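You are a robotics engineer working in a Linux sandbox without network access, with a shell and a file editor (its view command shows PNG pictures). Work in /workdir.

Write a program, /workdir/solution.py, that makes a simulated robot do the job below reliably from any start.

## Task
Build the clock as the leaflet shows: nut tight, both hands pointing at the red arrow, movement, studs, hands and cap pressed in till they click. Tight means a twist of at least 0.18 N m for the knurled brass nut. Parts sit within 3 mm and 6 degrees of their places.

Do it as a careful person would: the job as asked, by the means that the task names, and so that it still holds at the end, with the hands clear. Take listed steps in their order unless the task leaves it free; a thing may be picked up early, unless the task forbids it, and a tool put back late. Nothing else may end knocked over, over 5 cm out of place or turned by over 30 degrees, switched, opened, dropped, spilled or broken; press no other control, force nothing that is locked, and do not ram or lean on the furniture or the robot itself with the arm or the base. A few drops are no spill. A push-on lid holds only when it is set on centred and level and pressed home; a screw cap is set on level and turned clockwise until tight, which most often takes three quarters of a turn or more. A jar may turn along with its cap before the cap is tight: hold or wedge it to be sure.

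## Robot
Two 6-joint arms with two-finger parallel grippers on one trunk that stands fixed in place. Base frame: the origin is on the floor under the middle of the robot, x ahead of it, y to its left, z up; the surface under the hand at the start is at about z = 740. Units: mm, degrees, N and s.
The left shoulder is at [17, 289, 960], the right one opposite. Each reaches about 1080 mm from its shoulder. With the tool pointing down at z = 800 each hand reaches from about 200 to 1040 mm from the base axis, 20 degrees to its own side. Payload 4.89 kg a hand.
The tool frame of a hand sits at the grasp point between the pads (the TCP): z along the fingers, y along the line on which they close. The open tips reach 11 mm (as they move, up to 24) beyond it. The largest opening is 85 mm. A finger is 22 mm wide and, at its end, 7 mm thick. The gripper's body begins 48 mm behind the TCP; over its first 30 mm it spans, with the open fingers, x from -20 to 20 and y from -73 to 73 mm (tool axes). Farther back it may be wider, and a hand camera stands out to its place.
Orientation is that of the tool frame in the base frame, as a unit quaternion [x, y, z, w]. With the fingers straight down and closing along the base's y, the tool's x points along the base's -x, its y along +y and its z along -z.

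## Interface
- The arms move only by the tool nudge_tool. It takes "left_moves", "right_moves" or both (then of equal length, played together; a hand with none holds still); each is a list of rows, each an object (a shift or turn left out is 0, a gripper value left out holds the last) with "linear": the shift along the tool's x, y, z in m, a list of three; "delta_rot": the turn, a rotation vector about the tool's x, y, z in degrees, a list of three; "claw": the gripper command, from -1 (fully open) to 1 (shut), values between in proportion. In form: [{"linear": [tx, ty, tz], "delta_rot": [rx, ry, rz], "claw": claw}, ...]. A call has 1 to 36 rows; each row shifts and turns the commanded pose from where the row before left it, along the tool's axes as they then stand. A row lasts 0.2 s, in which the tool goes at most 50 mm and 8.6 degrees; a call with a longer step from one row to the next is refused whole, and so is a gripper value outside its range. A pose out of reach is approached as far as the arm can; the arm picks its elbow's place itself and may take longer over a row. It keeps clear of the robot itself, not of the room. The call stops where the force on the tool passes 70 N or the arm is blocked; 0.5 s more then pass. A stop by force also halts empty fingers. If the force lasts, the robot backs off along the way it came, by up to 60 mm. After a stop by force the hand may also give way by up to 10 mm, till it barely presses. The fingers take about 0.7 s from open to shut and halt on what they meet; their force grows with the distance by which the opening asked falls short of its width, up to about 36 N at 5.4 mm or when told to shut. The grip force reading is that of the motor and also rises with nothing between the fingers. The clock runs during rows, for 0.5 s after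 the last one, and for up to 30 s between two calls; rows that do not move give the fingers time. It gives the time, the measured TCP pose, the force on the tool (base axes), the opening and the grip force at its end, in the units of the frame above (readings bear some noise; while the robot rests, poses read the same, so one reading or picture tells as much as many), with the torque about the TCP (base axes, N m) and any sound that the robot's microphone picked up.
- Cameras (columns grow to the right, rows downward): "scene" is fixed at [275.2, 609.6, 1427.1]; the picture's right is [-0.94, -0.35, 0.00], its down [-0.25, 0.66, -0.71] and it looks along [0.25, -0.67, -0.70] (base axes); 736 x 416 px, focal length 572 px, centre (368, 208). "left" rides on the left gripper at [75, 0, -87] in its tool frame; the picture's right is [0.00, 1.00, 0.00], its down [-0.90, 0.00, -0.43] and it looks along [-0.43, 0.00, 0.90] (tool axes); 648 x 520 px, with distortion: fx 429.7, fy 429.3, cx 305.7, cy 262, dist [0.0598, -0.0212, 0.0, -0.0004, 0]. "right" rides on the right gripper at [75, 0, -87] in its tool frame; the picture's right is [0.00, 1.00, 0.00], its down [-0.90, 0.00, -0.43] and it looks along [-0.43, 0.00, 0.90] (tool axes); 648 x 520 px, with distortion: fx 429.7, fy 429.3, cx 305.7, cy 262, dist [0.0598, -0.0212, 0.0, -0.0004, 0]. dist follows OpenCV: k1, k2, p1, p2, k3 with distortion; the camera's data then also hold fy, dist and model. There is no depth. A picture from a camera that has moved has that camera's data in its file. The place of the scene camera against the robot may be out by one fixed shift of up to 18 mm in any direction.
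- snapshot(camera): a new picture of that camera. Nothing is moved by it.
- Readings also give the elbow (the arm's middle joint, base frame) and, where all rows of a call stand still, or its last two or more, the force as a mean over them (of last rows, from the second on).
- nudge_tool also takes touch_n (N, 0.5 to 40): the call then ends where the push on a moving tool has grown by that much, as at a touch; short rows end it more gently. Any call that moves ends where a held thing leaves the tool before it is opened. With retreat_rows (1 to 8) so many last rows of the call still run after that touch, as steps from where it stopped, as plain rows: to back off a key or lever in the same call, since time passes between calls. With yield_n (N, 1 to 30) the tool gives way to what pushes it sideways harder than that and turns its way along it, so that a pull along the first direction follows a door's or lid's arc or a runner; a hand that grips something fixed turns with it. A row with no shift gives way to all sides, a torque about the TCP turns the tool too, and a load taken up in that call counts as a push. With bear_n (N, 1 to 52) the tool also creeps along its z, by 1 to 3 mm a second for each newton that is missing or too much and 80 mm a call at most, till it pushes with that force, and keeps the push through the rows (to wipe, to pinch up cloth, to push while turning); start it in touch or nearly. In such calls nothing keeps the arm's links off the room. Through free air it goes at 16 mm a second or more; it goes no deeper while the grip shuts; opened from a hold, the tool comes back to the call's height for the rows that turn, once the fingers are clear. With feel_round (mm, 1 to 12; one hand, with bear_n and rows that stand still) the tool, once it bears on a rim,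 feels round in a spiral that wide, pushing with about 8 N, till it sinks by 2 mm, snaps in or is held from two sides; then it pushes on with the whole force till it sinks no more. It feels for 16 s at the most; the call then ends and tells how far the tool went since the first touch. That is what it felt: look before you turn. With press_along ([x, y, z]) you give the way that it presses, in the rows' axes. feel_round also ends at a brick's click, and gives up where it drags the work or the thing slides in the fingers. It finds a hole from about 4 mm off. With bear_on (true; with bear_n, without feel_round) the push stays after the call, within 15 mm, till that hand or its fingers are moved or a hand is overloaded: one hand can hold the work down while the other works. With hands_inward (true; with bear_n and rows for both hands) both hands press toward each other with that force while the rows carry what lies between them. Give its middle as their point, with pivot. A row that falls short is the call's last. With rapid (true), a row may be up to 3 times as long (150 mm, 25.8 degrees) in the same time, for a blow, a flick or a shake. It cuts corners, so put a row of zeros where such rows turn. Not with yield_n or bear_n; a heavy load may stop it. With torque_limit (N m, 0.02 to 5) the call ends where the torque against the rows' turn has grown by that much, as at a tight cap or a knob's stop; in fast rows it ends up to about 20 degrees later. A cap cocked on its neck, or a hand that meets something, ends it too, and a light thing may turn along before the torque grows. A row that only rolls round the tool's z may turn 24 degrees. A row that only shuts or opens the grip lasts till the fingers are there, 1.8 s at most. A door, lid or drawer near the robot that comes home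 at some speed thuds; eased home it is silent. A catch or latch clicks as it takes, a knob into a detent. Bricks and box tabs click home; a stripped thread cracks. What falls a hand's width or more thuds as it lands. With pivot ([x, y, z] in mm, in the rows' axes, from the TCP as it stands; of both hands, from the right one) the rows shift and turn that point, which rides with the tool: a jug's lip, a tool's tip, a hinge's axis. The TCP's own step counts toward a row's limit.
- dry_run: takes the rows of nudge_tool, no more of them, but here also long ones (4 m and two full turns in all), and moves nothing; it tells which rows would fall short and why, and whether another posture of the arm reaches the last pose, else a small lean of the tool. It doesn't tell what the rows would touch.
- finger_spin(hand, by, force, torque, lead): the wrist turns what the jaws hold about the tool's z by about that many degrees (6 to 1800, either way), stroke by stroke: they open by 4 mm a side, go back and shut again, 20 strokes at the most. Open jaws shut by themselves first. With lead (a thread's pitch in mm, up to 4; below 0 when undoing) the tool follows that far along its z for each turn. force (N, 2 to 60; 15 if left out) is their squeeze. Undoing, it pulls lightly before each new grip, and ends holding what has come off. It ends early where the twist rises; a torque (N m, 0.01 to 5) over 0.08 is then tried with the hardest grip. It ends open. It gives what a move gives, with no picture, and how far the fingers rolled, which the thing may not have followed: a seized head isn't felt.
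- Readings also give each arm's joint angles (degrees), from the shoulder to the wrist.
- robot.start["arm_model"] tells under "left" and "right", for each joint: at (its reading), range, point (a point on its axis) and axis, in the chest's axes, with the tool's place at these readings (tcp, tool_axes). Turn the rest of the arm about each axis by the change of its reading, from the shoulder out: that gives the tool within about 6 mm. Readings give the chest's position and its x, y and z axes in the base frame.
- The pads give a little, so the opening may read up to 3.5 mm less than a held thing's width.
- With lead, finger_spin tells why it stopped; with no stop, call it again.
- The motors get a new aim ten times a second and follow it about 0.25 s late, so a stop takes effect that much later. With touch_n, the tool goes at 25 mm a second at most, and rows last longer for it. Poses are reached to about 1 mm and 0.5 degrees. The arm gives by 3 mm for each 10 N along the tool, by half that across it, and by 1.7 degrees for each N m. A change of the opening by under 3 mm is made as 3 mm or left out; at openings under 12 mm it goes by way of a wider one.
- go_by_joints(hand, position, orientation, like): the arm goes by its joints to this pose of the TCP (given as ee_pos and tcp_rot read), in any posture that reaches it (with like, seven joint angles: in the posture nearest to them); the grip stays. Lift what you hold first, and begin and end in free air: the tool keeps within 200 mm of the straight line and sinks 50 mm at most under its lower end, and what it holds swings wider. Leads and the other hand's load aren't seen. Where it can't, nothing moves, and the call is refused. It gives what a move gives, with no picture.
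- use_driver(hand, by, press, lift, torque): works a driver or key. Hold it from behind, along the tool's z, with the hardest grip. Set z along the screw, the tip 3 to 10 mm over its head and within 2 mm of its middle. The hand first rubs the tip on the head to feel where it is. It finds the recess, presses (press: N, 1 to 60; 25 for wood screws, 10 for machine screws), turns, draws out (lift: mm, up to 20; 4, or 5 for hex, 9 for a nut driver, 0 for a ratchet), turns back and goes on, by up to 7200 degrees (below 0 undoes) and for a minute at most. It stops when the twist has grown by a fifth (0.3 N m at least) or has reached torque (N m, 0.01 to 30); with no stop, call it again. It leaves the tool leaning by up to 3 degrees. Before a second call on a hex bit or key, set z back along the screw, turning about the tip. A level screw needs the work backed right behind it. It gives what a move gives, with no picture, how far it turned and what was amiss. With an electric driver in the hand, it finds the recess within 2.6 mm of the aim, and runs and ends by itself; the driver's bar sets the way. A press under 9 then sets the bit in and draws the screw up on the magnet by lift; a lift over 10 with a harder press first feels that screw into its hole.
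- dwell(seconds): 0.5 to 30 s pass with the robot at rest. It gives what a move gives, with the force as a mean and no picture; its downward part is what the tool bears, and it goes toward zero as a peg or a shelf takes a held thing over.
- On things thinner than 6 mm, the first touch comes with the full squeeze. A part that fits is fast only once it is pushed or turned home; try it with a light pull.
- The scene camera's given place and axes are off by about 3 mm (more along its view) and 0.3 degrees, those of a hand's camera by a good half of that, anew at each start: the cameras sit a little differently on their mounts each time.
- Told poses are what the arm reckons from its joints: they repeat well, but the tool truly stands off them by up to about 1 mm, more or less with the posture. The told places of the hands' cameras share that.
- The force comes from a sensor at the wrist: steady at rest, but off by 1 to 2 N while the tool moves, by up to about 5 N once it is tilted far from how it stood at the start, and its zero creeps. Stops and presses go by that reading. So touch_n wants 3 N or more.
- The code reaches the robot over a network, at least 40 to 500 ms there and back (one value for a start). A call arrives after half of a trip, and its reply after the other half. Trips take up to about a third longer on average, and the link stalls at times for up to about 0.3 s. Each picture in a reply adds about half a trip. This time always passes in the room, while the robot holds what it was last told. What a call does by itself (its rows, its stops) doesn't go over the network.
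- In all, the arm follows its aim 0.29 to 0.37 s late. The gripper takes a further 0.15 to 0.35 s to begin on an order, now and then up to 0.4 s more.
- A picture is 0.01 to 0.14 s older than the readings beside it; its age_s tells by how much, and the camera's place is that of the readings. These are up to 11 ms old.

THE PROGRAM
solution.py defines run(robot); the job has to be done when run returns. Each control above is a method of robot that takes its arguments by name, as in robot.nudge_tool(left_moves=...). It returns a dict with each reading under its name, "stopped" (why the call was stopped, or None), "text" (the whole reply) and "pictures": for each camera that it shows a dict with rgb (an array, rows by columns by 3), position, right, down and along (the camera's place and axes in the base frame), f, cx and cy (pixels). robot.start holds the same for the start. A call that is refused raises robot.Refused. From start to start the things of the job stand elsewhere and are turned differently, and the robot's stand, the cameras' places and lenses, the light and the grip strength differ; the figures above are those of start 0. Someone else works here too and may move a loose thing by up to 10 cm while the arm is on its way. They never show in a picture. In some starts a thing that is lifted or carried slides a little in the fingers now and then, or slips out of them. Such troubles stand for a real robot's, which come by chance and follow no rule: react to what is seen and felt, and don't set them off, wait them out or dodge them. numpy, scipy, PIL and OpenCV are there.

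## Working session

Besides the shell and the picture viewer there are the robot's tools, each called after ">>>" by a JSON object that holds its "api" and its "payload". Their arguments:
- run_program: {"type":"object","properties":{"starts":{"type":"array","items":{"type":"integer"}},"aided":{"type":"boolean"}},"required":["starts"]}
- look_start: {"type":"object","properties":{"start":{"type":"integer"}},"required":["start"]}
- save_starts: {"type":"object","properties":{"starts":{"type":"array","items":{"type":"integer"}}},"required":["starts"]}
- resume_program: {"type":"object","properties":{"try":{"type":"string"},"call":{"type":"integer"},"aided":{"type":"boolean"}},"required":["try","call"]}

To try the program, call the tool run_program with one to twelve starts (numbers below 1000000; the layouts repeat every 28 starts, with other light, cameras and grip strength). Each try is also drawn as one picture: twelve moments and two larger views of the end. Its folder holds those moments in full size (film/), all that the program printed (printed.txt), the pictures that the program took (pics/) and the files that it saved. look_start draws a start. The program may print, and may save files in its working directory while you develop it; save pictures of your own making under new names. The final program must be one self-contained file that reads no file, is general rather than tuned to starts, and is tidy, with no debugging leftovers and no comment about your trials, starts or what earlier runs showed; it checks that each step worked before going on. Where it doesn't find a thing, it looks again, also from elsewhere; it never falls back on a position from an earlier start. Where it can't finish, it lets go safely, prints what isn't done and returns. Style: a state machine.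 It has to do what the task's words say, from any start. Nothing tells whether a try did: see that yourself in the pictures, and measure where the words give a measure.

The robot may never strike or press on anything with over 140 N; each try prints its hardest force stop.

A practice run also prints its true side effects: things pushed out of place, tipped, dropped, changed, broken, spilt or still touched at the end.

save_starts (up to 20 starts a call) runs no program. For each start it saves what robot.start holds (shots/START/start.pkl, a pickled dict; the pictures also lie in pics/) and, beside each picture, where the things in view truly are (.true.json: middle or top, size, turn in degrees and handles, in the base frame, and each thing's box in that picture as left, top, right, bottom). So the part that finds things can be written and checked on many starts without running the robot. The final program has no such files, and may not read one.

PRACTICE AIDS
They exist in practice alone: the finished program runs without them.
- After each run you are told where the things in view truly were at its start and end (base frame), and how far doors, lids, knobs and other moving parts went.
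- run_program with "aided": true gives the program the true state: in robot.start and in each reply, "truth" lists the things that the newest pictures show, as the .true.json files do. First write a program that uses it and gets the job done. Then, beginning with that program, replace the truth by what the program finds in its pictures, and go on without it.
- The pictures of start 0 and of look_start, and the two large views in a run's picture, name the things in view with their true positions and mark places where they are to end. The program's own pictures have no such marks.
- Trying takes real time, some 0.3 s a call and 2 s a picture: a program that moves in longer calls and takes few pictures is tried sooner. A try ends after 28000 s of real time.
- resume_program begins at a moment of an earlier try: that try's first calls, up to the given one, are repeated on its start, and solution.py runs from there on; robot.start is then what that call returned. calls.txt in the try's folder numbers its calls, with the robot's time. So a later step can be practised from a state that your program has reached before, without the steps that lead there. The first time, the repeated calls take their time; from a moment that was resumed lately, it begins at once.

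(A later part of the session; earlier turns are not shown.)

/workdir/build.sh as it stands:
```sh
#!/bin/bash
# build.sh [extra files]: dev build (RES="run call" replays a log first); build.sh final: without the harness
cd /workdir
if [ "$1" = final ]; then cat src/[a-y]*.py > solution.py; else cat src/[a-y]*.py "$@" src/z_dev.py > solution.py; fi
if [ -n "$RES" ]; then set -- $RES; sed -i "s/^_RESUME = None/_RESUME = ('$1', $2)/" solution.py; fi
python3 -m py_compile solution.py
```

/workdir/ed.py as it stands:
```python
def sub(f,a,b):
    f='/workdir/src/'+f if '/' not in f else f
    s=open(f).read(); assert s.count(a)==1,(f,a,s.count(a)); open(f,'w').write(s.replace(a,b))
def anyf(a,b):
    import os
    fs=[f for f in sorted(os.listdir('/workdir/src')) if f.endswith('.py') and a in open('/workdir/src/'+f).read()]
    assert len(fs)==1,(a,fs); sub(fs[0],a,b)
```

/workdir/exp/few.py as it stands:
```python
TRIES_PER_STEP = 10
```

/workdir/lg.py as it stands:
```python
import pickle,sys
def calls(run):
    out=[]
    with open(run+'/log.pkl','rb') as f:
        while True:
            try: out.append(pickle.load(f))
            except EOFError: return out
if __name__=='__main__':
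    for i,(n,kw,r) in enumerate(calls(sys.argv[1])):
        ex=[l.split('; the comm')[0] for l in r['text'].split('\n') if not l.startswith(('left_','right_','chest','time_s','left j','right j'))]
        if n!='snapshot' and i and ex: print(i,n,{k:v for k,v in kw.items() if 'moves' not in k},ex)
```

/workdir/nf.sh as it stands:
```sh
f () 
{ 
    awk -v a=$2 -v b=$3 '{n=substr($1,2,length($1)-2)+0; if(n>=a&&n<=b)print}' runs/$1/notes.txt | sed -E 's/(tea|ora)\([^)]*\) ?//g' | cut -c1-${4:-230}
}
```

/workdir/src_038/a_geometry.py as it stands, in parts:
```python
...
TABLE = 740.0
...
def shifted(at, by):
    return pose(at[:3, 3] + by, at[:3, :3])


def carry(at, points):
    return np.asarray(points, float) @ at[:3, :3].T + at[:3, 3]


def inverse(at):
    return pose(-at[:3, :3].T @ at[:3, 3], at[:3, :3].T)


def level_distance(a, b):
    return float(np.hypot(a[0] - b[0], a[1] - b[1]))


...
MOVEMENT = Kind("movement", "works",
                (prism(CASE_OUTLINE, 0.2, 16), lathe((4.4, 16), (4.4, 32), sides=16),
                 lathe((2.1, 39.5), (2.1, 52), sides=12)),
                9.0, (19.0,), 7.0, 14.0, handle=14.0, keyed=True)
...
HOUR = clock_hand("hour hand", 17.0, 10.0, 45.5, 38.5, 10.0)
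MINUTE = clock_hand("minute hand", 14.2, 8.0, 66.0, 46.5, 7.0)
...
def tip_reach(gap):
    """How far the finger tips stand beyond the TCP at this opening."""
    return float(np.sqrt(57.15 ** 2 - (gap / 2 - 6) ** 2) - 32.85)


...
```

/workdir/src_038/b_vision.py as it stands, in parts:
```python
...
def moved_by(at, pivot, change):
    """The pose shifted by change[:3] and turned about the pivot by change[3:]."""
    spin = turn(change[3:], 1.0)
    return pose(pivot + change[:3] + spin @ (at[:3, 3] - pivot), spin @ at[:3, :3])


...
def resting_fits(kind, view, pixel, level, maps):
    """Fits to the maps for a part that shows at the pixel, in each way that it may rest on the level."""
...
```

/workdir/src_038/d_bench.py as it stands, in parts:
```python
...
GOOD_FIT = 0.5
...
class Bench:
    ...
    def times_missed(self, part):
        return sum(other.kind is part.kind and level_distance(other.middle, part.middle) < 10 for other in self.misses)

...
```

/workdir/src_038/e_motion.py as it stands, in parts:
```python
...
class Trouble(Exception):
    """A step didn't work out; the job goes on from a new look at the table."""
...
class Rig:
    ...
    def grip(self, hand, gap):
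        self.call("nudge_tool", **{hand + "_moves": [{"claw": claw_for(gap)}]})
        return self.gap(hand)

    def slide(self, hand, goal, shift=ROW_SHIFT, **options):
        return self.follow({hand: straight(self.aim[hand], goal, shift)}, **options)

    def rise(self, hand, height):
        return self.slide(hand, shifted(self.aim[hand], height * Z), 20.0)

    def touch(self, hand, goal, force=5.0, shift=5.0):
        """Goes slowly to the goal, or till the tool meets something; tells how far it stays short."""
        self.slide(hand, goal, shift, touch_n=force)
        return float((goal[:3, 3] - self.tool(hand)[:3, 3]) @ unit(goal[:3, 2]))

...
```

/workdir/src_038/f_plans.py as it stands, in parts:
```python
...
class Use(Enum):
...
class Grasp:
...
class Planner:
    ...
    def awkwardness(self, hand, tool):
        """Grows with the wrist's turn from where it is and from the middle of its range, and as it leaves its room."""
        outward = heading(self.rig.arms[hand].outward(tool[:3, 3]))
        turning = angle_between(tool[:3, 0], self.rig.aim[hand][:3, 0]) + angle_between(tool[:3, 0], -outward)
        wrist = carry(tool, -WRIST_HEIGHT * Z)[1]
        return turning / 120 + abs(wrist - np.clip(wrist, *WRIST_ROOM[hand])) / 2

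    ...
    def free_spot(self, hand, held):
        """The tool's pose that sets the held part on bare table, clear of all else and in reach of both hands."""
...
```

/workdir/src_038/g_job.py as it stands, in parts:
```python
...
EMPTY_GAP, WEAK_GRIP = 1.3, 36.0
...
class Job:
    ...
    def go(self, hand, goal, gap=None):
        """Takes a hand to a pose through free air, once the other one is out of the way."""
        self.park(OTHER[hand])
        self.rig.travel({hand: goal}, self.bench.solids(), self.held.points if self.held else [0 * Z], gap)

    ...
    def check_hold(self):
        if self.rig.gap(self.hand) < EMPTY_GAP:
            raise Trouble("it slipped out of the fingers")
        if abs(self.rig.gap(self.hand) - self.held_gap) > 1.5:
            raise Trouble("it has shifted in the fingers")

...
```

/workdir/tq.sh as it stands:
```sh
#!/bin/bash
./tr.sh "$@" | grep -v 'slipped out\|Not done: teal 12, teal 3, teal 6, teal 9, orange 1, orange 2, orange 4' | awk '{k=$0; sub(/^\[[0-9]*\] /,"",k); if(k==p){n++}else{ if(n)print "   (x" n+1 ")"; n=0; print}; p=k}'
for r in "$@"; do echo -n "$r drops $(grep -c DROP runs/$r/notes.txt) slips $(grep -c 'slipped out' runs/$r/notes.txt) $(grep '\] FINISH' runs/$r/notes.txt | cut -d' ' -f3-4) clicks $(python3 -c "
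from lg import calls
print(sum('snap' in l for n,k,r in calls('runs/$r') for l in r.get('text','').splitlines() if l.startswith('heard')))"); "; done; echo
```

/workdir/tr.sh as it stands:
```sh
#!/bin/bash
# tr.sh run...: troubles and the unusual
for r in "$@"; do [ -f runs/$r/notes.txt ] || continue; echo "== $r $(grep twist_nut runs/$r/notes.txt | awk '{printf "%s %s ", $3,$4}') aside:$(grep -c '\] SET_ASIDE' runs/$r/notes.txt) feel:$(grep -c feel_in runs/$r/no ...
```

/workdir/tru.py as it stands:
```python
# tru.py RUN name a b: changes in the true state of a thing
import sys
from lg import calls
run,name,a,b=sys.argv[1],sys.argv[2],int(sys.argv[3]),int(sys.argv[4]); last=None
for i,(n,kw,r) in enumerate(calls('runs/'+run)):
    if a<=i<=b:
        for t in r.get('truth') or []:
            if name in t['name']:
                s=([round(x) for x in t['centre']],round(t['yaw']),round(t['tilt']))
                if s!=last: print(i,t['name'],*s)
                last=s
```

```bash
cd /workdir; cat > e2.py <<'EOF'
from ed import *
anyf('''    """Grasps from the part's top, with which it can go straight into the clock."""
    kind = part.kind
    if part.tilt > 6 and not kind.pin:
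        return
''','''    """Grasps from the part's top, with which it can go straight into the clock unless it leans on something."""
    kind = part.kind
    use, detour = (Use.SET_ASIDE, 40) if part.tilt > 6 and not kind.pin else (Use.SET_IN, 0)
''')
anyf('''                cost = 0.3 * abs(pitch) + 0.6 * abs(offset) + 8 * rank
                yield Grasp(Use.SET_IN, tool''','''                cost = detour + 0.3 * abs(pitch) + 0.6 * abs(offset) + 8 * rank
                yield Grasp(use, tool''')
anyf('''itertools.product(lines, (0, 4, -4, 8, -8), (1.5, 4.0)):''','''itertools.product(lines, (0, 4, -4, 8, -8), (1.5, 4, 9, 14)):''')
anyf('''        missed = self.bench.times_missed(part) % 2      # then it is tried in another way
        for grasp in grasps:
            grasp.cost += self.awkwardness(hand, grasp.tool) + 60 * (missed and grasp.use is not Use.SET_ASIDE)
''','''        missed = self.bench.times_missed(part)      # then it is tried in other ways, by turns
        margins = (5.0, 3.5, 2.0) + ((12.0,) if missed else ())
        for grasp in grasps:
            grasp.cost += self.awkwardness(hand, grasp.tool) + 60 * (missed % 2 and grasp.use is not Use.SET_ASIDE)
''')
anyf('''for margin in (5.0, 3.5, 2.0))''','''for margin in margins)''')
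anyf('''level_distance(over_seat, self.dial[:3, 3]) < 12:
            seated = next(resting_fits(kind, view, pixel, TABLE + kind.seat + 1, maps))
            if seated.misfit < fit.misfit + 0.08:
                return seated
''','''level_distance(over_seat, self.dial[:3, 3]) < 18:
            seated = min(resting_fits(kind, view, pixel, TABLE + kind.seat + 1, maps), key=lambda fit: fit.misfit)
            fit = seated if seated.misfit < fit.misfit + 0.08 else fit
''')
anyf('''        if part.misfit > GOOD_FIT + 0.1:
            raise Trouble(f"the {part.kind.name} has been moved")
        tool = part.pose @ inverse(grasp.part.pose) @ grasp.tool
        rig.slide(hand, shifted(tool, 30 * Z))
        self.bench.misses.append(part)
''','''        self.bench.misses.append(grasp.part)
        if part.misfit > GOOD_FIT + 0.1 and self.bench.times_missed(grasp.part) < 3:
            raise Trouble(f"the {part.kind.name} doesn't lie as it was seen")
        tool = part.pose @ inverse(grasp.part.pose) @ grasp.tool
        rig.slide(hand, shifted(tool, 30 * Z))
''')
anyf('''        if short > 2.5:
            raise Trouble(f"the fingers met something {short:.0f} mm too early")
        if rig.readings["stopped"] and not grasp.thin:
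            rig.rise(hand, 0.8)
        narrowest = EMPTY_GAP if grasp.use is Use.SET_ASIDE else grasp.width - 3.6
        if not narrowest < rig.grip(hand, 0.0) < grasp.width + 2.5:
''','''        any_hold = grasp.use is Use.SET_ASIDE
        if short > (8 if any_hold else 2.5):
            raise Trouble(f"the fingers met something {short:.0f} mm too early")
        if rig.readings["stopped"] and not grasp.thin:
            rig.rise(hand, 0.8)
        narrowest, widest = (EMPTY_GAP, grasp.opening - 1) if any_hold else (grasp.width - 3.6, grasp.width + 2.5)
        if not narrowest < rig.grip(hand, 0.0) < widest:
''')
anyf('''        tool = self.planner.free_spot(hand, self.held)
        self.go(hand, shifted(tool, 40 * Z))
        self.check_hold()
        rig.touch(hand, shifted(tool, -6 * Z), 4.0, 4.0)
''','''        tool = self.planner.free_spot(hand, self.held)
        self.go(hand, shifted(tool, 40 * Z))
        self.check_hold()
        rig.touch(hand, shifted(tool, -6 * Z), 4.0, 4.0)
        if self.held.kind in (HOUR, MINUTE) and self.held_gap < self.grasp.width - 3.6:
            # It is held by its faces, so it stands on its edge: it is tipped to fall flat.
            tips = carry(rig.aim[hand], tip_reach(self.held_gap) * Z)
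            rig.slide(hand, moved_by(rig.aim[hand], tips, np.r_[10 * Z, 35 * tool[:3, 0]]))
''')
EOF
python3 e2.py; cat > exp/some.py <<'EOF'
_DROP &= {MOVEMENT, HOUR, MINUTE}
EOF
./build.sh exp/drop.py exp/trace.py exp/few.py
```

```text
(no output)
```

>>> {"api": "run_program", "payload": {"starts": [0,1,2,13,4,7,9,11], "aided": true}}

```text
start 0: the program ran to its end; ended at 484 s after 206 calls; force stops 1, the hardest at 70 N; side effects: clock works is still touched; clock washer is still touched; picture: runs/041_start0/film.png
truly, at the start (base frame, mm): marbled clock dial middle [656.0, -22.0, 748.0], turned 179.0 degrees; yellow centre cover middle [690.0, 269.0, 745.0], turned 112.0 degrees; steel washer middle [709.0, -291.0, 758.0], turned -80.0 degrees; small orange stud middle [473.0, 234.0, 748.0], turned -94.0 degrees; large teal stud middle [454.0, 76.0, 750.0], turned -92.0 degrees; small orange stud middle [496.0, 138.0, 748.0], turned 57.0 degrees; small orange stud middle [558.0, 288.0, 748.0], turned 142.0 degrees; small orange stud middle [625.0, 186.0, 748.0], turned 29.0 degrees; large teal stud middle [583.0, 138.0, 760.0], turned -90.0 degrees; small orange stud middle [436.0, -141.0, 750.0], turned 143.0 degrees; small orange stud middle [541.0, -220.0, 760.0], turned -90.0 degrees; large teal stud middle [488.0, -285.0, 750.0], turned 53.0 degrees; large teal stud middle [583.0, -178.0, 760.0], turned -90.0 degrees; small orange stud middle [583.0, -220.0, 760.0], turned -90.0 degrees; small orange stud middle [616.0, -259.0, 748.0], turned -166.0 degrees; clock movement middle [723.0, 139.0, 758.0], turned -15.0 degrees
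truly, at the end (base frame, mm): marbled clock dial middle [497.0, 7.0, 759.0], turned -175.0 degrees; yellow centre cover middle [497.0, 5.0, 773.0], turned 101.0 degrees; steel washer middle [499.0, 4.0, 796.0], turned -60.0 degrees; small orange stud middle [496.0, 138.0, 748.0], turned 57.0 degrees; small orange stud middle [625.0, 186.0, 748.0], turned 29.0 degrees; clock movement middle [499.0, 5.0, 784.0], turned -174.0 degrees; knurled brass nut middle [403.0, -306.0, 744.0], turned 122.0 degrees; short hour hand middle [683.0, -192.0, 759.0], turned -80.0 degrees; long minute hand middle [701.0, -235.0, 759.0], turned -80.0 degrees; stud holder middle [562.0, 180.0, 749.0], turned -90.0 degrees; stud holder middle [562.0, -220.0, 749.0], turned -90.0 degrees; parts rest middle [701.0, -240.0, 751.0], turned -80.0 degrees; long white wall middle [620.0, 425.0, 774.0], turned -90.0 degrees; wall holder middle [596.0, 425.0, 750.0], turned -90.0 degrees; notched blue wall middle [668.0, 425.0, 774.0], turned -90.0 degrees; clock leaflet middle [904.0, -29.0, 873.0], turned -86.0 degrees
real time 903 s, cpu 151 s

start 1: the program ran to its end; ended at 323 s after 132 calls; force stops 0; side effects: none; picture: runs/041_start1/film.png
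truly, at the start (base frame, mm): marbled clock dial middle [572.0, 23.0, 748.0], turned -90.0 degrees; yellow centre cover middle [402.0, 67.0, 745.0], turned -56.0 degrees; steel washer middle [675.0, -215.0, 758.0], turned -90.0 degrees; small orange stud middle [488.0, 303.0, 748.0], turned -54.0 degrees; large teal stud middle [401.0, 192.0, 750.0], turned 75.0 degrees; small orange stud middle [362.0, 120.0, 748.0], turned -8.0 degrees; small orange stud middle [619.0, 260.0, 748.0], turned 116.0 degrees; small orange stud middle [583.0, 230.0, 760.0], turned -90.0 degrees; large teal stud middle [679.0, 161.0, 750.0], turned 72.0 degrees; small orange stud middle [474.0, -132.0, 748.0], turned 144.0 degrees; small orange stud middle [542.0, -167.0, 760.0], turned -81.0 degrees; large teal stud middle [481.0, -302.0, 750.0], turned 8.0 degrees; large teal stud middle [576.0, -118.0, 760.0], turned -81.0 degrees; small orange stud middle [583.0, -160.0, 760.0], turned -81.0 degrees; small orange stud middle [590.0, -201.0, 760.0], turned -81.0 degrees; clock movement middle [773.0, 185.0, 766.0], turned -69.0 degrees
truly, at the end (base frame, mm): marbled clock dial middle [572.0, 23.0, 748.0], turned -90.0 degrees; yellow centre cover middle [402.0, 67.0, 745.0], turned -56.0 degrees; steel washer middle [675.0, -215.0, 758.0], turned -90.0 degrees; small orange stud middle [488.0, 303.0, 748.0], turned -54.0 degrees; large teal stud middle [401.0, 192.0, 750.0], turned 75.0 degrees; small orange stud middle [362.0, 120.0, 748.0], turned -8.0 degrees; small orange stud middle [619.0, 260.0, 748.0], turned 116.0 degrees; small orange stud middle [583.0, 230.0, 760.0], turned -90.0 degrees; large teal stud middle [679.0, 161.0, 750.0], turned 72.0 degrees; small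 orange stud middle [474.0, -132.0, 748.0], turned 144.0 degrees; small orange stud middle [542.0, -167.0, 760.0], turned -81.0 degrees; large teal stud middle [481.0, -302.0, 750.0], turned 8.0 degrees; large teal stud middle [576.0, -118.0, 760.0], turned -81.0 degrees; small orange stud middle [583.0, -160.0, 760.0], turned -81.0 degrees; small orange stud middle [590.0, -201.0, 760.0], turned -81.0 degrees; clock movement middle [872.0, 171.0, 757.0], turned -97.0 degrees
real time 721 s, cpu 209 s

start 2: the program ran to its end; ended at 950 s after 436 calls; force stops 0; side effects: none; picture: runs/041_start2/film.png
truly, at the start (base frame, mm): marbled clock dial middle [702.0, -34.0, 748.0], turned -85.0 degrees; yellow centre cover middle [442.0, 274.0, 745.0], turned 109.0 degrees; steel washer middle [714.0, -294.0, 758.0], turned -90.0 degrees; small orange stud middle [480.0, 251.0, 748.0], turned -79.0 degrees; large teal stud middle [481.0, 118.0, 760.0], turned -106.0 degrees; small orange stud middle [449.0, 48.0, 748.0], turned -108.0 degrees; small orange stud middle [634.0, 196.0, 748.0], turned 150.0 degrees; small orange stud middle [521.0, 106.0, 760.0], turned -106.0 degrees; large teal stud middle [619.0, 145.0, 750.0], turned -51.0 degrees; small orange stud middle [495.0, -177.0, 748.0], turned -65.0 degrees; small orange stud middle [541.0, -220.0, 760.0], turned -90.0 degrees; large teal stud middle [579.0, -319.0, 750.0], turned -148.0 degrees; large teal stud middle [583.0, -178.0, 760.0], turned -90.0 degrees; small orange stud middle [618.0, -245.0, 748.0], turned 91.0 degrees; small orange stud middle [583.0, -262.0, 760.0], turned -90.0 degrees; clock movement middle [760.0, 190.0, 758.0], turned 66.0 degrees
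truly, at the end (base frame, mm): marbled clock dial middle [702.0, -33.0, 748.0], turned -85.0 degrees; yellow centre cover middle [701.0, -33.0, 762.0], turned 92.0 degrees; steel washer middle [701.0, -33.0, 769.0], turned -86.0 degrees; large teal stud middle [481.0, 118.0, 760.0], turned -106.0 degrees; small orange stud middle [449.0, 48.0, 748.0], turned -108.0 degrees; small orange stud middle [634.0, 196.0, 748.0], turned 150.0 degrees; small orange stud middle [521.0, 106.0, 760.0], turned -106.0 degrees; large teal stud middle [619.0, 145.0, 750.0], turned -51.0 degrees; small orange stud middle [495.0, -177.0, 748.0], turned -65.0 degrees; small orange stud middle [541.0, -220.0, 760.0], turned -90.0 degrees; large teal stud middle [579.0, -319.0, 750.0], turned -148.0 degrees; large teal stud middle [583.0, -178.0, 760.0], turned -90.0 degrees; small orange stud middle [618.0, -245.0, 748.0], turned 91.0 degrees; small orange stud middle [583.0, -262.0, 760.0], turned -90.0 degrees; clock movement middle [702.0, -33.0, 773.0], turned -85.0 degrees; knurled brass nut middle [702.0, -33.0, 774.0], turned -8.0 degrees
real time 1534 s, cpu 224 s

start 13: the program ran to its end; ended at 1517 s after 731 calls; force stops 0; side effects: none; picture: runs/041_start13/film.png
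truly, at the start (base frame, mm): marbled clock dial middle [804.0, -40.0, 748.0], turned 179.0 degrees; yellow centre cover middle [802.0, 235.0, 745.0], turned 134.0 degrees; steel washer middle [785.0, -330.0, 758.0], turned -104.0 degrees; small orange stud middle [639.0, 280.0, 748.0], turned 161.0 degrees; large teal stud middle [517.0, 108.0, 750.0], turned 161.0 degrees; small orange stud middle [588.0, 141.0, 748.0], turned 97.0 degrees; small orange stud middle [668.0, 259.0, 748.0], turned 120.0 degrees; small orange stud middle [722.0, 168.0, 748.0], turned -59.0 degrees; large teal stud middle [683.0, 138.0, 760.0], turned -90.0 degrees; small orange stud middle [572.0, -188.0, 750.0], turned 175.0 degrees; small orange stud middle [625.0, -263.0, 760.0], turned -88.0 degrees; large teal stud middle [535.0, -151.0, 750.0], turned 168.0 degrees; large teal stud middle [661.0, -77.0, 750.0], turned 70.0 degrees; small orange stud middle [667.0, -262.0, 760.0], turned -88.0 degrees; small orange stud middle [668.0, -304.0, 760.0], turned -88.0 degrees; clock movement middle [654.0, 24.0, 758.0], turned -46.0 degrees
truly, at the end (base frame, mm): marbled clock dial middle [803.0, -40.0, 748.0], turned 179.0 degrees; yellow centre cover middle [804.0, -39.0, 762.0], turned 118.0 degrees; small orange stud middle [639.0, 280.0, 748.0], turned 161.0 degrees; large teal stud middle [517.0, 108.0, 750.0], turned 161.0 degrees; small orange stud middle [588.0, 141.0, 748.0], turned 97.0 degrees; small orange stud middle [668.0, 259.0, 748.0], turned 120.0 degrees; small orange stud middle [722.0, 168.0, 748.0], turned -59.0 degrees; large teal stud middle [683.0, 138.0, 760.0], turned -90.0 degrees; small orange stud middle [572.0, -188.0, 750.0], turned 175.0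 degrees; small orange stud middle [625.0, -263.0, 760.0], turned -88.0 degrees; large teal stud middle [535.0, -151.0, 750.0], turned 168.0 degrees; large teal stud middle [661.0, -77.0, 750.0], turned 70.0 degrees; small orange stud middle [667.0, -262.0, 760.0], turned -88.0 degrees; small orange stud middle [668.0, -304.0, 760.0], turned -88.0 degrees; knurled brass nut middle [803.0, -40.0, 774.0], turned 76.0 degrees; short hour hand middle [802.0, -59.0, 782.0], turned 178.0 degrees
real time 2456 s, cpu 258 s

start 4: the program ran to its end; ended at 1036 s after 472 calls; force stops 0; side effects: none; picture: runs/041_start4/film.png
truly, at the start (base frame, mm): marbled clock dial middle [634.0, 36.0, 748.0], turned -86.0 degrees; yellow centre cover middle [738.0, 285.0, 745.0], turned -94.0 degrees; steel washer middle [685.0, -234.0, 758.0], turned -95.0 degrees; small orange stud middle [551.0, 318.0, 748.0], turned -42.0 degrees; large teal stud middle [496.0, 264.0, 760.0], turned -119.0 degrees; small orange stud middle [498.0, 155.0, 748.0], turned 44.0 degrees; small orange stud middle [712.0, 293.0, 758.0], turned -130.0 degrees; small orange stud middle [568.0, 232.0, 748.0], turned -164.0 degrees; large teal stud middle [633.0, 219.0, 750.0], turned 44.0 degrees; small orange stud middle [539.0, -115.0, 748.0], turned -143.0 degrees; small orange stud middle [487.0, -191.0, 748.0], turned 91.0 degrees; large teal stud middle [562.0, -281.0, 750.0], turned 178.0 degrees; large teal stud middle [598.0, -144.0, 760.0], turned -90.0 degrees; small orange stud middle [598.0, -186.0, 760.0], turned -90.0 degrees; small orange stud middle [599.0, -228.0, 760.0], turned -90.0 degrees; clock movement middle [716.0, 199.0, 758.0], turned 0.0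 degrees
truly, at the end (base frame, mm): marbled clock dial middle [633.0, 36.0, 748.0], turned -86.0 degrees; yellow centre cover middle [632.0, 37.0, 762.0], turned -126.0 degrees; small orange stud middle [551.0, 318.0, 748.0], turned -42.0 degrees; large teal stud middle [496.0, 264.0, 760.0], turned -119.0 degrees; small orange stud middle [498.0, 155.0, 748.0], turned 44.0 degrees; small orange stud middle [697.0, 182.0, 748.0], turned -105.0 degrees; small orange stud middle [568.0, 232.0, 748.0], turned -164.0 degrees; large teal stud middle [633.0, 219.0, 750.0], turned 44.0 degrees; small orange stud middle [553.0, -115.0, 748.0], turned -91.0 degrees; small orange stud middle [487.0, -191.0, 748.0], turned 91.0 degrees; large teal stud middle [562.0, -281.0, 750.0], turned 178.0 degrees; large teal stud middle [500.0, -60.0, 750.0], turned -89.0 degrees; small orange stud middle [598.0, -186.0, 760.0], turned -89.0 degrees; small orange stud middle [599.0, -228.0, 760.0], turned -89.0 degrees; clock movement middle [633.0, 36.0, 773.0], turned -88.0 degrees; knurled brass nut middle [633.0, 36.0, 774.0], turned 118.0 degrees
real time 1694 s, cpu 265 s

start 7: the program ran to its end; ended at 1579 s after 684 calls; force stops 0; side effects: none; picture: runs/041_start7/film.png
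truly, at the start (base frame, mm): marbled clock dial middle [695.0, -23.0, 748.0], turned 19.0 degrees; yellow centre cover middle [778.0, 255.0, 745.0], turned -178.0 degrees; steel washer middle [784.0, -287.0, 758.0], turned -90.0 degrees; small orange stud middle [645.0, 276.0, 748.0], turned 19.0 degrees; large teal stud middle [548.0, 133.0, 750.0], turned 2.0 degrees; small orange stud middle [596.0, 147.0, 748.0], turned -52.0 degrees; small orange stud middle [676.0, 240.0, 760.0], turned -92.0 degrees; small orange stud middle [675.0, 198.0, 760.0], turned -92.0 degrees; large teal stud middle [674.0, 156.0, 760.0], turned -92.0 degrees; small orange stud middle [588.0, -174.0, 748.0], turned 111.0 degrees; small orange stud middle [607.0, -231.0, 748.0], turned 57.0 degrees; large teal stud middle [566.0, -321.0, 750.0], turned 27.0 degrees; large teal stud middle [683.0, -178.0, 760.0], turned -90.0 degrees; small orange stud middle [683.0, -220.0, 760.0], turned -90.0 degrees; small orange stud middle [659.0, -341.0, 750.0], turned -142.0 degrees; clock movement middle [764.0, 149.0, 766.0], turned -67.0 degrees
truly, at the end (base frame, mm): marbled clock dial middle [692.0, -23.0, 748.0], turned 19.0 degrees; yellow centre cover middle [692.0, -22.0, 762.0], turned 165.0 degrees; steel washer middle [691.0, -23.0, 769.0], turned -144.0 degrees; small orange stud middle [645.0, 276.0, 748.0], turned 19.0 degrees; large teal stud middle [548.0, 133.0, 750.0], turned 2.0 degrees; small orange stud middle [596.0, 147.0, 748.0], turned -52.0 degrees; small orange stud middle [676.0, 240.0, 760.0], turned -92.0 degrees; small orange stud middle [675.0, 198.0, 760.0], turned -92.0 degrees; large teal stud middle [674.0, 156.0, 760.0], turned -92.0 degrees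; small orange stud middle [588.0, -174.0, 748.0], turned 111.0 degrees; small orange stud middle [607.0, -231.0, 748.0], turned 57.0 degrees; large teal stud middle [566.0, -321.0, 750.0], turned 27.0 degrees; large teal stud middle [683.0, -178.0, 760.0], turned -90.0 degrees; small orange stud middle [683.0, -220.0, 760.0], turned -90.0 degrees; small orange stud middle [659.0, -341.0, 750.0], turned -142.0 degrees; knurled brass nut middle [692.0, -23.0, 774.0], turned 77.0 degrees
real time 2543 s, cpu 245 s

start 9: the program ran to its end; ended at 785 s after 308 calls; force stops 0; side effects: none; picture: runs/041_start9/film.png
truly, at the start (base frame, mm): marbled clock dial middle [741.0, 36.0, 748.0], turned 86.0 degrees; yellow centre cover middle [774.0, 321.0, 745.0], turned -81.0 degrees; steel washer middle [776.0, -227.0, 758.0], turned -96.0 degrees; small orange stud middle [629.0, 272.0, 760.0], turned -89.0 degrees; large teal stud middle [630.0, 230.0, 760.0], turned -89.0 degrees; small orange stud middle [570.0, 194.0, 748.0], turned 61.0 degrees; small orange stud middle [752.0, 313.0, 758.0], turned 14.0 degrees; small orange stud middle [720.0, 226.0, 748.0], turned 157.0 degrees; large teal stud middle [755.0, 181.0, 750.0], turned -137.0 degrees; small orange stud middle [595.0, -116.0, 748.0], turned 58.0 degrees; small orange stud middle [599.0, -190.0, 748.0], turned -169.0 degrees; large teal stud middle [589.0, -241.0, 750.0], turned -83.0 degrees; large teal stud middle [694.0, -109.0, 760.0], turned -91.0 degrees; small orange stud middle [693.0, -151.0, 760.0], turned -91.0 degrees; small orange stud middle [705.0, -269.0, 750.0], turned 39.0 degrees; clock movement middle [818.0, 205.0, 758.0], turned -88.0 degrees
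truly, at the end (base frame, mm): marbled clock dial middle [741.0, 37.0, 748.0], turned 86.0 degrees; yellow centre cover middle [741.0, 38.0, 762.0], turned -58.0 degrees; steel washer middle [806.0, -147.0, 754.0], turned -125.0 degrees; small orange stud middle [629.0, 272.0, 760.0], turned -89.0 degrees; large teal stud middle [630.0, 230.0, 760.0], turned -89.0 degrees; small orange stud middle [570.0, 194.0, 748.0], turned 61.0 degrees; small orange stud middle [579.0, 105.0, 748.0], turned 53.0 degrees; small orange stud middle [720.0, 226.0, 748.0], turned 157.0 degrees; large teal stud middle [755.0, 181.0, 750.0], turned -137.0 degrees; small orange stud middle [595.0, -116.0, 748.0], turned 58.0 degrees; small orange stud middle [599.0, -190.0, 748.0], turned -169.0 degrees; large teal stud middle [589.0, -241.0, 750.0], turned -83.0 degrees; large teal stud middle [694.0, -109.0, 760.0], turned -91.0 degrees; small orange stud middle [693.0, -151.0, 760.0], turned -91.0 degrees; small orange stud middle [705.0, -269.0, 750.0], turned 39.0 degrees; clock movement middle [741.0, 37.0, 773.0], turned 86.0 degrees
real time 1317 s, cpu 280 s

start 11: the program ran to its end; ended at 742 s after 335 calls; force stops 0; side effects: none; picture: runs/041_start11/film.png
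truly, at the start (base frame, mm): marbled clock dial middle [589.0, -16.0, 748.0], turned 85.0 degrees; yellow centre cover middle [750.0, 37.0, 745.0], turned -139.0 degrees; steel washer middle [788.0, -293.0, 758.0], turned -98.0 degrees; small orange stud middle [525.0, 207.0, 748.0], turned -79.0 degrees; large teal stud middle [589.0, 187.0, 760.0], turned -77.0 degrees; small orange stud middle [526.0, 156.0, 748.0], turned 92.0 degrees; small orange stud middle [658.0, 297.0, 748.0], turned -66.0 degrees; small orange stud middle [663.0, 199.0, 748.0], turned -180.0 degrees; large teal stud middle [640.0, 156.0, 760.0], turned -77.0 degrees; small orange stud middle [600.0, -167.0, 748.0], turned 67.0 degrees; small orange stud middle [522.0, -232.0, 750.0], turned -146.0 degrees; large teal stud middle [567.0, -298.0, 759.0], turned -5.0 degrees; large teal stud middle [666.0, -186.0, 750.0], turned -96.0 degrees; small orange stud middle [670.0, -226.0, 748.0], turned 106.0 degrees; small orange stud middle [666.0, -279.0, 750.0], turned 105.0 degrees; clock movement middle [733.0, 191.0, 766.0], turned -85.0 degrees
truly, at the end (base frame, mm): marbled clock dial middle [589.0, -16.0, 748.0], turned 85.0 degrees; yellow centre cover middle [589.0, -16.0, 762.0], turned -141.0 degrees; steel washer middle [588.0, -15.0, 769.0], turned -80.0 degrees; small orange stud middle [525.0, 207.0, 748.0], turned -79.0 degrees; large teal stud middle [589.0, 187.0, 760.0], turned -77.0 degrees; small orange stud middle [526.0, 156.0, 748.0], turned 92.0 degrees; small orange stud middle [658.0, 297.0, 748.0], turned -66.0 degrees; small orange stud middle [663.0, 199.0, 748.0], turned -180.0 degrees; large teal stud middle [640.0, 156.0, 760.0], turned -77.0 degrees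; small orange stud middle [600.0, -167.0, 748.0], turned 67.0 degrees; small orange stud middle [522.0, -232.0, 750.0], turned -146.0 degrees; large teal stud middle [567.0, -298.0, 759.0], turned -5.0 degrees; large teal stud middle [666.0, -186.0, 750.0], turned -96.0 degrees; small orange stud middle [670.0, -226.0, 748.0], turned 106.0 degrees; small orange stud middle [666.0, -279.0, 750.0], turned 105.0 degrees; clock movement middle [589.0, -16.0, 773.0], turned 85.0 degrees
real time 1125 s, cpu 189 s
```

```bash
cd /workdir; ./tq.sh 041_start0 041_start1 041_start2 041_start13 041_start4 041_start7 041_start9 041_start11
```

```text
== 041_start0  aside:8 feel:1   0
[190] washer: it has shifted in the fingers
[192] washer: a move fell short: out of reach
   (x6)
[204] washer: a move fell short: stopped in row 1 (right hand): the force on the tool passed its limit at 70 N (the readings are f
[204] Not done: washer, nut, teal 12, teal 3, teal 6, teal 9, orange 1, orange 2, orange 4, orange 5, orange 7, orange 8, orange 1
[206] washer: a move fell short: out of reach
== 041_start1  aside:0 feel:0  [67] PRESS movement t162;[96] PRESS movement t235;[125] PRESS movement t309; 0
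[72] movement: the finger tips find its seat -4 mm off its height
   (x2)
[130] movement: the finger tips find its seat -3 mm off its height
[130] Not done: movement, cover, washer, nut, teal 12, teal 3, teal 6, teal 9, orange 1, orange 2, orange 4, orange 5, orange 7, o
== 041_start2 True 0.37  aside:2 feel:1  [401] PRESS hour hand t884;[430] PRESS hour hand t936; 0
[406] hour hand: the finger tips find its seat -4 mm off its height
   (x2)
== 041_start13 True 0.30  aside:3 feel:10 -2.3 -2.1  [613] PRESS cap t1265;[672] PRESS cap t1410; 0
[143] cover: the cover doesn't lie as it was seen
[316] nut: the nut doesn't lie as it was seen
   (x2)
[618] cap: the finger tips find its seat -4 mm off its height
   (x2)
== 041_start4 True 0.27  aside:4 feel:1  [435] PRESS hour hand t960;[466] PRESS hour hand t102; 0
[93] movement: the other hand didn't get hold of it
[440] hour hand: the finger tips find its seat -4 mm off its height
   (x2)
== 041_start7 True 0.25  aside:2 feel:8 -0.7 0.2  [352] PRESS hour hand t838;[534] PRESS cap t1237;[611] PRESS cap t1428; 0
[434] minute hand: the fingers closed to 5 mm, not to 14 mm
[539] cap: the finger tips find its seat +5 mm off its height
[616] cap: the finger tips find its seat -4 mm off its height
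== 041_start9  aside:2 feel:1  [242] PRESS washer t614;[272] PRESS washer t690;[302] PRESS washer t767; 0
[36] movement: the movement doesn't lie as it was seen
[247] washer: the finger tips find its seat -3 mm off its height
   (x3)
[307] Not done: washer, nut, teal 12, teal 3, teal 6, teal 9, orange 1, orange 2, orange 4, orange 5, orange 7, orange 8, orange 1
== 041_start11  aside:0 feel:0   0
[263] nut: it isn't on its thread
   (x3)
[334] Not done: nut, teal 12, teal 3, teal 6, teal 9, orange 1, orange 2, orange 4, orange 5, orange 7, orange 8, orange 10, orang
041_start0 drops 3 slips 3 washer t481 clicks 1; 041_start1 drops 1 slips 1 movement t318 clicks 0; 041_start2 drops 5 slips 6 hour hand clicks 1; 041_start13 drops 7 slips 7 None t1512 clicks 3; 041_start4 drops 5 slips 5 hour hand clicks 1; 041_start7 drops 7 slips 8 None t1574 clicks 4; 041_start9 drops 3 slips 3 washer t780 clicks 1; 041_start11 drops 4 slips 5 nut t730 clicks 1; 
```

```bash
cd /workdir; . nf.sh; f 041_start0 140 194 200; python3 tru.py 041_start0 washer 130 206;  echo; f 041_start1 40 70 220; python3 tru.py 041_start1 movement 38 70
```

```text
[140]    touch 7N 6.1 stop
[142] CHECK cover t348
[143]    locate_dial True [657.3 -22.7 740. ] b-91.0
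[143]    fit_seat cover m0.08 d0.4 turn 0.0
[143]    errand G(right SET_IN c0 open34 lean0 wash([ 708.7 -290.6  757. ] t0 b0 m0.02))
[143] LOOK washer t348
[148]    look_closer wash([ 708.8 -290.3  757. ] t0 b0 m0.02) err[-0.2  0.7  0.5] y-80 t0
[148]     G(right SET_IN c0 open34 lean0 wash([ 708.8 -290.3  757. ] t0 b0 m0.02))
[148] PICK washer t361
[150]    adjust [-0.1  0.1 -0.1] m0.02
[152]    touch 5N -0.8 
[153]    grip right 23.5 36N
[154] SET_IN washer t372
[154]    DROP at row 1 of 8
[156] washer: it slipped out of the fingers
[156] RECOVER washer t377
[156] SURVEY washer t377
[176]    take_stock dial [656.  -21.9 739.4] b-91.0 racks 2 rest True n=17 cap(677,-348,6 t0 m0.05) nut(402,-306,4 t0 m0.02) hou(664,-195,20 t0 m0.08) min(672,-239,20 t0 m0.11) was(701,-291,19 t0 m0.4
[176]    errand G(right SET_IN c1 open34 lean0 wash([ 701.1 -291.4  757.2] t0 b0 m0.46))
[176] LOOK washer t410
[180]    look_closer wash([ 701.3 -291.8  759.5] t1 b-153 m0.40) err[-2.7 -0.9  3. ] y-75 t55
[180]     G(right SET_IN c0 open34 lean1 wash([ 701.3 -291.8  759.5] t1 b-153 m0.40))
[180] PICK washer t436
[182]    adjust [-0.2  0.2  0. ] m0.01
[184]    touch 5N -0.8 
[185]    grip right 23.5 36N
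[186] SET_IN washer t448
[188]    locate_dial True [655.8 -22.1 739.7] b-91.0
[188]    fit_held moved [ 0.5 -0.   0.7] turn 0.0 m0.00 err[-2.2 -0.6  1.2] y-66 t55
[190]    touch 7N 25.7 stop
[190] washer: it has shifted in the fingers
[190] RECOVER washer t457
[191] SET_ASIDE washer t458
[192] washer: a move fell short: out of reach
[192] RECOVER washer t461
[193] SET_ASIDE washer t463
[194] washer: a move fell short: out of reach
[194] RECOVER washer t465
130 steel washer [709, -291, 758] -80 0
153 steel washer [709, -290, 759] -81 3
154 steel washer [709, -290, 804] -81 3
155 steel washer [704, -291, 758] -75 55
185 steel washer [703, -292, 759] -79 55
186 steel washer [703, -292, 803] -79 55
187 steel washer [657, -21, 829] -66 55
188 steel washer [657, -22, 830] -66 55
189 steel washer [658, -21, 806] -66 55
190 steel washer [656, -20, 787] -60 51
191 steel washer [655, -20, 823] -61 53
192 steel washer [501, 6, 798] -60 43
193 steel washer [499, 4, 806] -61 51
194 steel washer [500, 6, 797] -60 43
195 steel washer [499, 3, 805] -61 50
196 steel washer [500, 5, 796] -61 43
197 steel washer [498, 3, 805] -62 49
198 steel washer [499, 5, 795] -61 44
199 steel washer [498, 3, 805] -60 49
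200 steel washer [499, 4, 795] -59 43
201 steel washer [498, 3, 807] -59 49
202 steel washer [498, 4, 795] -59 43
203 steel washer [498, 3, 806] -59 49
204 steel washer [499, 4, 797] -61 42
205 steel washer [499, 4, 821] -60 49
206 steel washer [499, 4, 796] -59 43

[40] SET_IN movement t90
[40]    DROP at row 1 of 10
[42] movement: it slipped out of the fingers
[42] RECOVER movement t95
[44] SURVEY movement t98
[65]    take_stock dial [572.   22.4 739.8] b0.2 racks 2 rest True n=19 cov(401,66,5 t0 m0.09) mov(855,173,17 t90 m0.15) cap(685,-308,6 t0 m0.21) nut(577,-278,4 t0 m0.11) hou(648,-113,20 t0 m0.14) min(648,-158,20 t0 m0.1
[65]    errand None
[65] LOOK movement t129
[67]    look_closer move([846.2 173.8 757. ] t90 b-7 m0.12) err[-1.1 -1.   2.8] y-97 t90
[67]    errand None
[67] PRESS movement t162
[69]    locate_dial True [572.3  22.3 739.7] b0.2
38 clock movement [773, 185, 766] -69 0
40 clock movement [773, 185, 810] -69 0
41 clock movement [872, 171, 757] -97 90
```

```bash
cd /workdir; . nf.sh; cat dv.py; for p in "2 hour 330 436" "4 hour 380 472" "9 washer 190 308" "11 nut 200 335" "13 cap 560 731" "7 cap 480 684"; do set -- $p; echo "-- $p"; python3 tru.py 041_start$1 $2 $3 $4 | tail -4; done; f 041_start2 350 406 200; f 041_start11 225 263 200
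```

```text
# dv.py RUN:name ...: crops of the last survey views round the true place of a thing
from dev import *
ims=[]
for spec in sys.argv[1:]:
    run,name=spec.split(':')[:2]; upto=int((spec.split(':')+['1000000'])[2])
    L=calls('runs/'+run); tr=None
    for i,(n,k,r) in enumerate(L[:upto+1]):
        for t in r.get('truth') or []:
            if name in t['name']: tr=t; last=i
    if tr is None: tr={"centre":json.loads(spec.split(":")[3])}; last=min(upto,len(L)-1)
    del L
    V=views_of('runs/'+run,pickle.load(open(f'runs/{run}/mount.pkl','rb')),upto,last-22)
    c=np.array(tr['centre']); print(spec,last,{k:v for k,v in tr.items() if k in('centre','yaw','tilt','size')})
    vs=sorted((v for i,v in V.items() if i>last-22 and v.sees(c)),key=lambda v:np.linalg.norm(v.position-c))[:3]
    row=[crop(v,c,60,size=200) for v in vs]; row+=[np.zeros((200,200,3),np.uint8)]*(3-len(row))
    cv2.putText(row[0],run[4:]+' '+name,(2,14),0,.45,(0,0,255),1); ims+=row
mont(ims,6,'v/m.png')
-- 2 hour 330 436
-- 4 hour 380 472
-- 9 washer 190 308
190 steel washer [776, -227, 758] -96 0
214 steel washer [776, -227, 759] -96 4
215 steel washer [776, -227, 804] -96 3
216 steel washer [806, -147, 754] -125 154
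-- 11 nut 200 335
-- 13 cap 560 731
-- 7 cap 480 684
[351]    look_closer minu([ 685.2 -237.   758. ] t0 b-0 m0.19)
[351]     G(right SET_ASIDE c42 open24 lean0 minu([ 685.2 -237.   758. ] t0 b-0 m0.19))
[351] PICK hour hand t790
[353]    adjust [-0.   0.  -0.2] m0.16
[355]    touch 5N -0.6 
[356]    grip right 14.4 40N
[357] SET_ASIDE hour hand t802
[359]    touch 4N 7.5 stop
[361]    errand None
[361] LOOK hour hand t812
[365]    look_closer hour([ 684.9 -191.8  758. ] t0 b-0 m0.16)
[365]    errand G(right SET_IN c0 open27 lean0 hour([ 684.9 -191.8  758. ] t0 b-0 m0.16))
[365] LOOK hour hand t819
[369]    look_closer hour([ 684.8 -191.8  758. ] t0 b-0 m0.18)
[369]     G(right SET_IN c0 open27 lean0 hour([ 684.8 -191.8  758. ] t0 b-0 m0.18))
[369] PICK hour hand t825
[371]    adjust [-0.1 -0.  -0.2] m0.16
[373]    touch 5N -0.4 
[374]    grip right 16.8 40N
[375] SET_IN hour hand t837
[375]    DROP at row 2 of 6
[377] hour hand: it slipped out of the fingers
[377] RECOVER hour hand t841
[377] SURVEY hour hand t841
[397]    take_stock dial [701.3 -33.1 740.1] b4.8 racks 2 rest True n=15 cap(692,-383,6 t0 m0.06) hou(695,-134,4 t0 m0.29) min(400,-100,4 t0 m0.08) cpu6
[397]    errand None
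[397] LOOK hour hand t872
[401]    look_closer hour([ 684.9 -132.6  740. ] t0 b124 m0.45)
[401]    errand None
[401] PRESS hour hand t884
[403]    locate_dial True [701.3 -32.7 739.9] b4.8
[405]    touch 4N -0.2 
[405]    feel_top -4.23
[406] hour hand: the finger tips find its seat -4 mm off its height
[406] RECOVER hour hand t894
[406] SURVEY hour hand t894
[227]    take_stock dial [589.3 -16.4 740.1] b174.9 racks 2 rest True n=16 cap(774,-411,6 t0 m0.03) nut(510,-333,4 t0 m0.06) hou(775,-190,20 t0 m0.09) min(769,-234,20 t0 m0.11) cpu9
[227]    errand G(right SET_IN c0 open38 lean0 nut([ 510.  -332.7  740. ] t0 b0 m0.06))
[227] LOOK nut t522
[231]    look_closer nut([ 510.5 -332.2  740. ] t0 b0 m0.04)
[231]     G(right SET_IN c0 open38 lean0 nut([ 510.5 -332.2  740. ] t0 b0 m0.04))
[231] PICK nut t539
[233]    adjust [0.1 0.1 0.1] m0.13
[235]    touch 5N -0.2 
[236]    grip right 27.7 22N
[237] SET_IN nut t550
[237]    DROP at row 8 of 10
[239] nut: it slipped out of the fingers
[239] RECOVER nut t556
[239] SURVEY nut t556
[259]    take_stock dial [589.6 -16.5 740.2] b174.9 racks 2 rest True n=15 cap(774,-411,6 t0 m0.04) hou(775,-189,20 t0 m0.11) min(769,-234,20 t0 m0.11) cpu7
[259]    errand None
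[259] TIGHTEN nut t587
[261]    locate_dial True [589.4 -16.1 740.3] b174.9
[263]    touch 4N -0.1 
[263]    feel_top -4.10
[263] nut: it isn't on its thread
[263] RECOVER nut t602
```

```bash
cd /workdir; for r in runs/0[23]*; do [ -f $r/notes.txt ] || continue; grep -q DROP $r/notes.txt && continue; awk -v r=${r#runs/} '/\] [A-Z_]+ /{st=$2} /slipped out|shifted in/{print r, st, $0}' $r/notes.txt; done | cut -c1-120; ls -d runs/0[23]* | wc -l; ls runs | cut -c1-3 | uniq -c | tr '\n' ' '
```

```text
023_start1 SET_IN [138] washer: it slipped out of the fingers
024_start1 PICK [273] orange stud at 2 o'clock: it slipped out of the fingers
024_start15 HAND_OVER [336] orange stud at 8 o'clock: it slipped out of the fingers
025_start13 PICK [476] hour hand: it has shifted in the fingers
025_start13 SET_ASIDE [478] hour hand: it slipped out of the fingers
025_start35 PICK [52] cover: it has shifted in the fingers
025_start35 SET_ASIDE [54] cover: it slipped out of the fingers
026_start34 SET_ASIDE [62] cover: it slipped out of the fingers
026_start36 SET_IN [45] movement: it slipped out of the fingers
026_start36 PICK [549] orange stud at 11 o'clock: it slipped out of the fingers
026_start46 PICK [458] hour hand: it slipped out of the fingers
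030_start33 SET_ASIDE [440] orange stud at 10 o'clock: it slipped out of the fingers
030_start49 HAND_OVER [539] cap: it slipped out of the fingers
035_start122 SET_IN [255] orange stud at 1 o'clock: it slipped out of the fingers
103
      1 002       1 004       1 005      12 006       1 007       4 008       1 009       1 010       1 011       1 012       1 013       1 014       1 015       1 016       1 017       1 018       1 019       1 020       1 021       4 022       4 023       4 024       8 025      12 026       1 027       1 028       1 029       8 030       1 031       8 032       8 033       1 034       8 035       8 036       8 037       8 038       8 039       2 040       8 041 
```

```bash
cd /workdir; python3 dv.py '041_start2:hour:401:[690,-133,745]' 041_start9:washer 041_start1:movement 2>&1 | tail -3; . nf.sh; f 041_start4 400 440 200 | tail -12;  f 041_start13 575 618 200 | tail -14; f 041_start7 500 684 160 | grep -v locate_dial | tail -32
```

```text
041_start2:hour:401:[690,-133,745] 401 {'centre': [690, -133, 745]}
041_start9:washer 308 {'centre': [806.0, -147.0, 754.0], 'size': [24.0, 24.0, 3.0], 'yaw': -125.0, 'tilt': 154}
041_start1:movement 132 {'centre': [872.0, 171.0, 757.0], 'size': [36.0, 36.0, 52.0], 'yaw': -97.0, 'tilt': 90}
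[429]    touch 4N 5.4 stop
[431]    errand None
[431] LOOK hour hand t954
[435]    look_closer hour([ 636.3 -125.1  740.1] t0 b-36 m0.39)
[435]    errand None
[435] PRESS hour hand t960
[437]    locate_dial True [632.9  36.9 739.9] b3.2
[439]    touch 4N 0.0 
[439]    feel_top -3.99
[440] hour hand: the finger tips find its seat -4 mm off its height
[440] RECOVER hour hand t970
[440] SURVEY hour hand t970
[607]    feel_in [-2.0, 8.2, -3.2] z822.0
[608]    touch 14N 15.3 stop
[609]    touch 21N 19.5 stop
[610]    touch 30N 25.4 stop
[612] CHECK cap t1265
[613]    locate_dial True [802.7 -39.7 740. ] b-91.7
[613]    fit_seat cap m1.00 d0.5 turn 0.0
[613] PRESS cap t1265
[615]    locate_dial True [802.6 -39.7 739.7] b-91.7
[617]    touch 4N -0.3 
[617]    feel_top -4.25
[618] cap: the finger tips find its seat -4 mm off its height
[618] RECOVER cap t1273
[618] SURVEY cap t1273
[636] LOOK cap t1470
[640]    look_closer cap([872.2 -42.4 748.5] t90 b-81 m0.12)
[640]     G(right SET_ASIDE c45 open23 lean0 cap([872.2 -42.4 748.5] t90 b-81 m0.12))
[640] PICK cap t1483
[642]    adjust [ 0.2 -0.   0.2] m0.07
[644]    touch 5N 7.0 stop
[646]    grip right 12.8 22N
[647] SET_ASIDE cap t1498
[649]    touch 4N 6.6 stop
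[651]    errand G(left PASS_ON c15 open26 lean0 cap([794.7  98.6 748.4] t90 b15 m0.00))
[651] LOOK cap t1509
[656]    look_closer cap([795.6  97.5 747.9] t90 b16 m0.07)
[656]     G(left PASS_ON c16 open26 lean0 cap([795.6  97.5 747.9] t90 b16 m0.07))
[656] PICK cap t1522
[658]    adjust [-0.1  0.1  0.1] m0.05
[660]    touch 5N -0.4 
[661]    grip left 15.2 24N
[662] HAND_OVER cap t1533
[666]    fit_held moved [-0.   0.  -0.6] turn 0.0 m0.12
[667]    touch 6N 0.4 
[668]    grip right 14.4 23N
[672] SET_IN cap t1556
[674]    fit_held moved [0.1 0.2 0.1] turn 0.0 m0.06
[676]    touch 7N 5.4 stop heard: snap
[678] CHECK cap t1567
[679]    fit_seat cap m0.04 d0.3 turn 0.0
[679] INSPECT None t1567
[683]    fit_seat hour hand m0.26 d0.7 turn -0.7
[683]    fit_seat minute hand m0.28 d0.3 turn 0.2
[683]    fit_seat cap m0.05 d0.5 turn 0.0
[683] FINISH None t1574
[683] Not done: teal stud at 12 o'clock, teal stud at 3 o'clock, teal stud at 6 o'clock, teal stud at 9 o'clock, orange stud at 1 o'clock, orange stud at 2 o'cl
```

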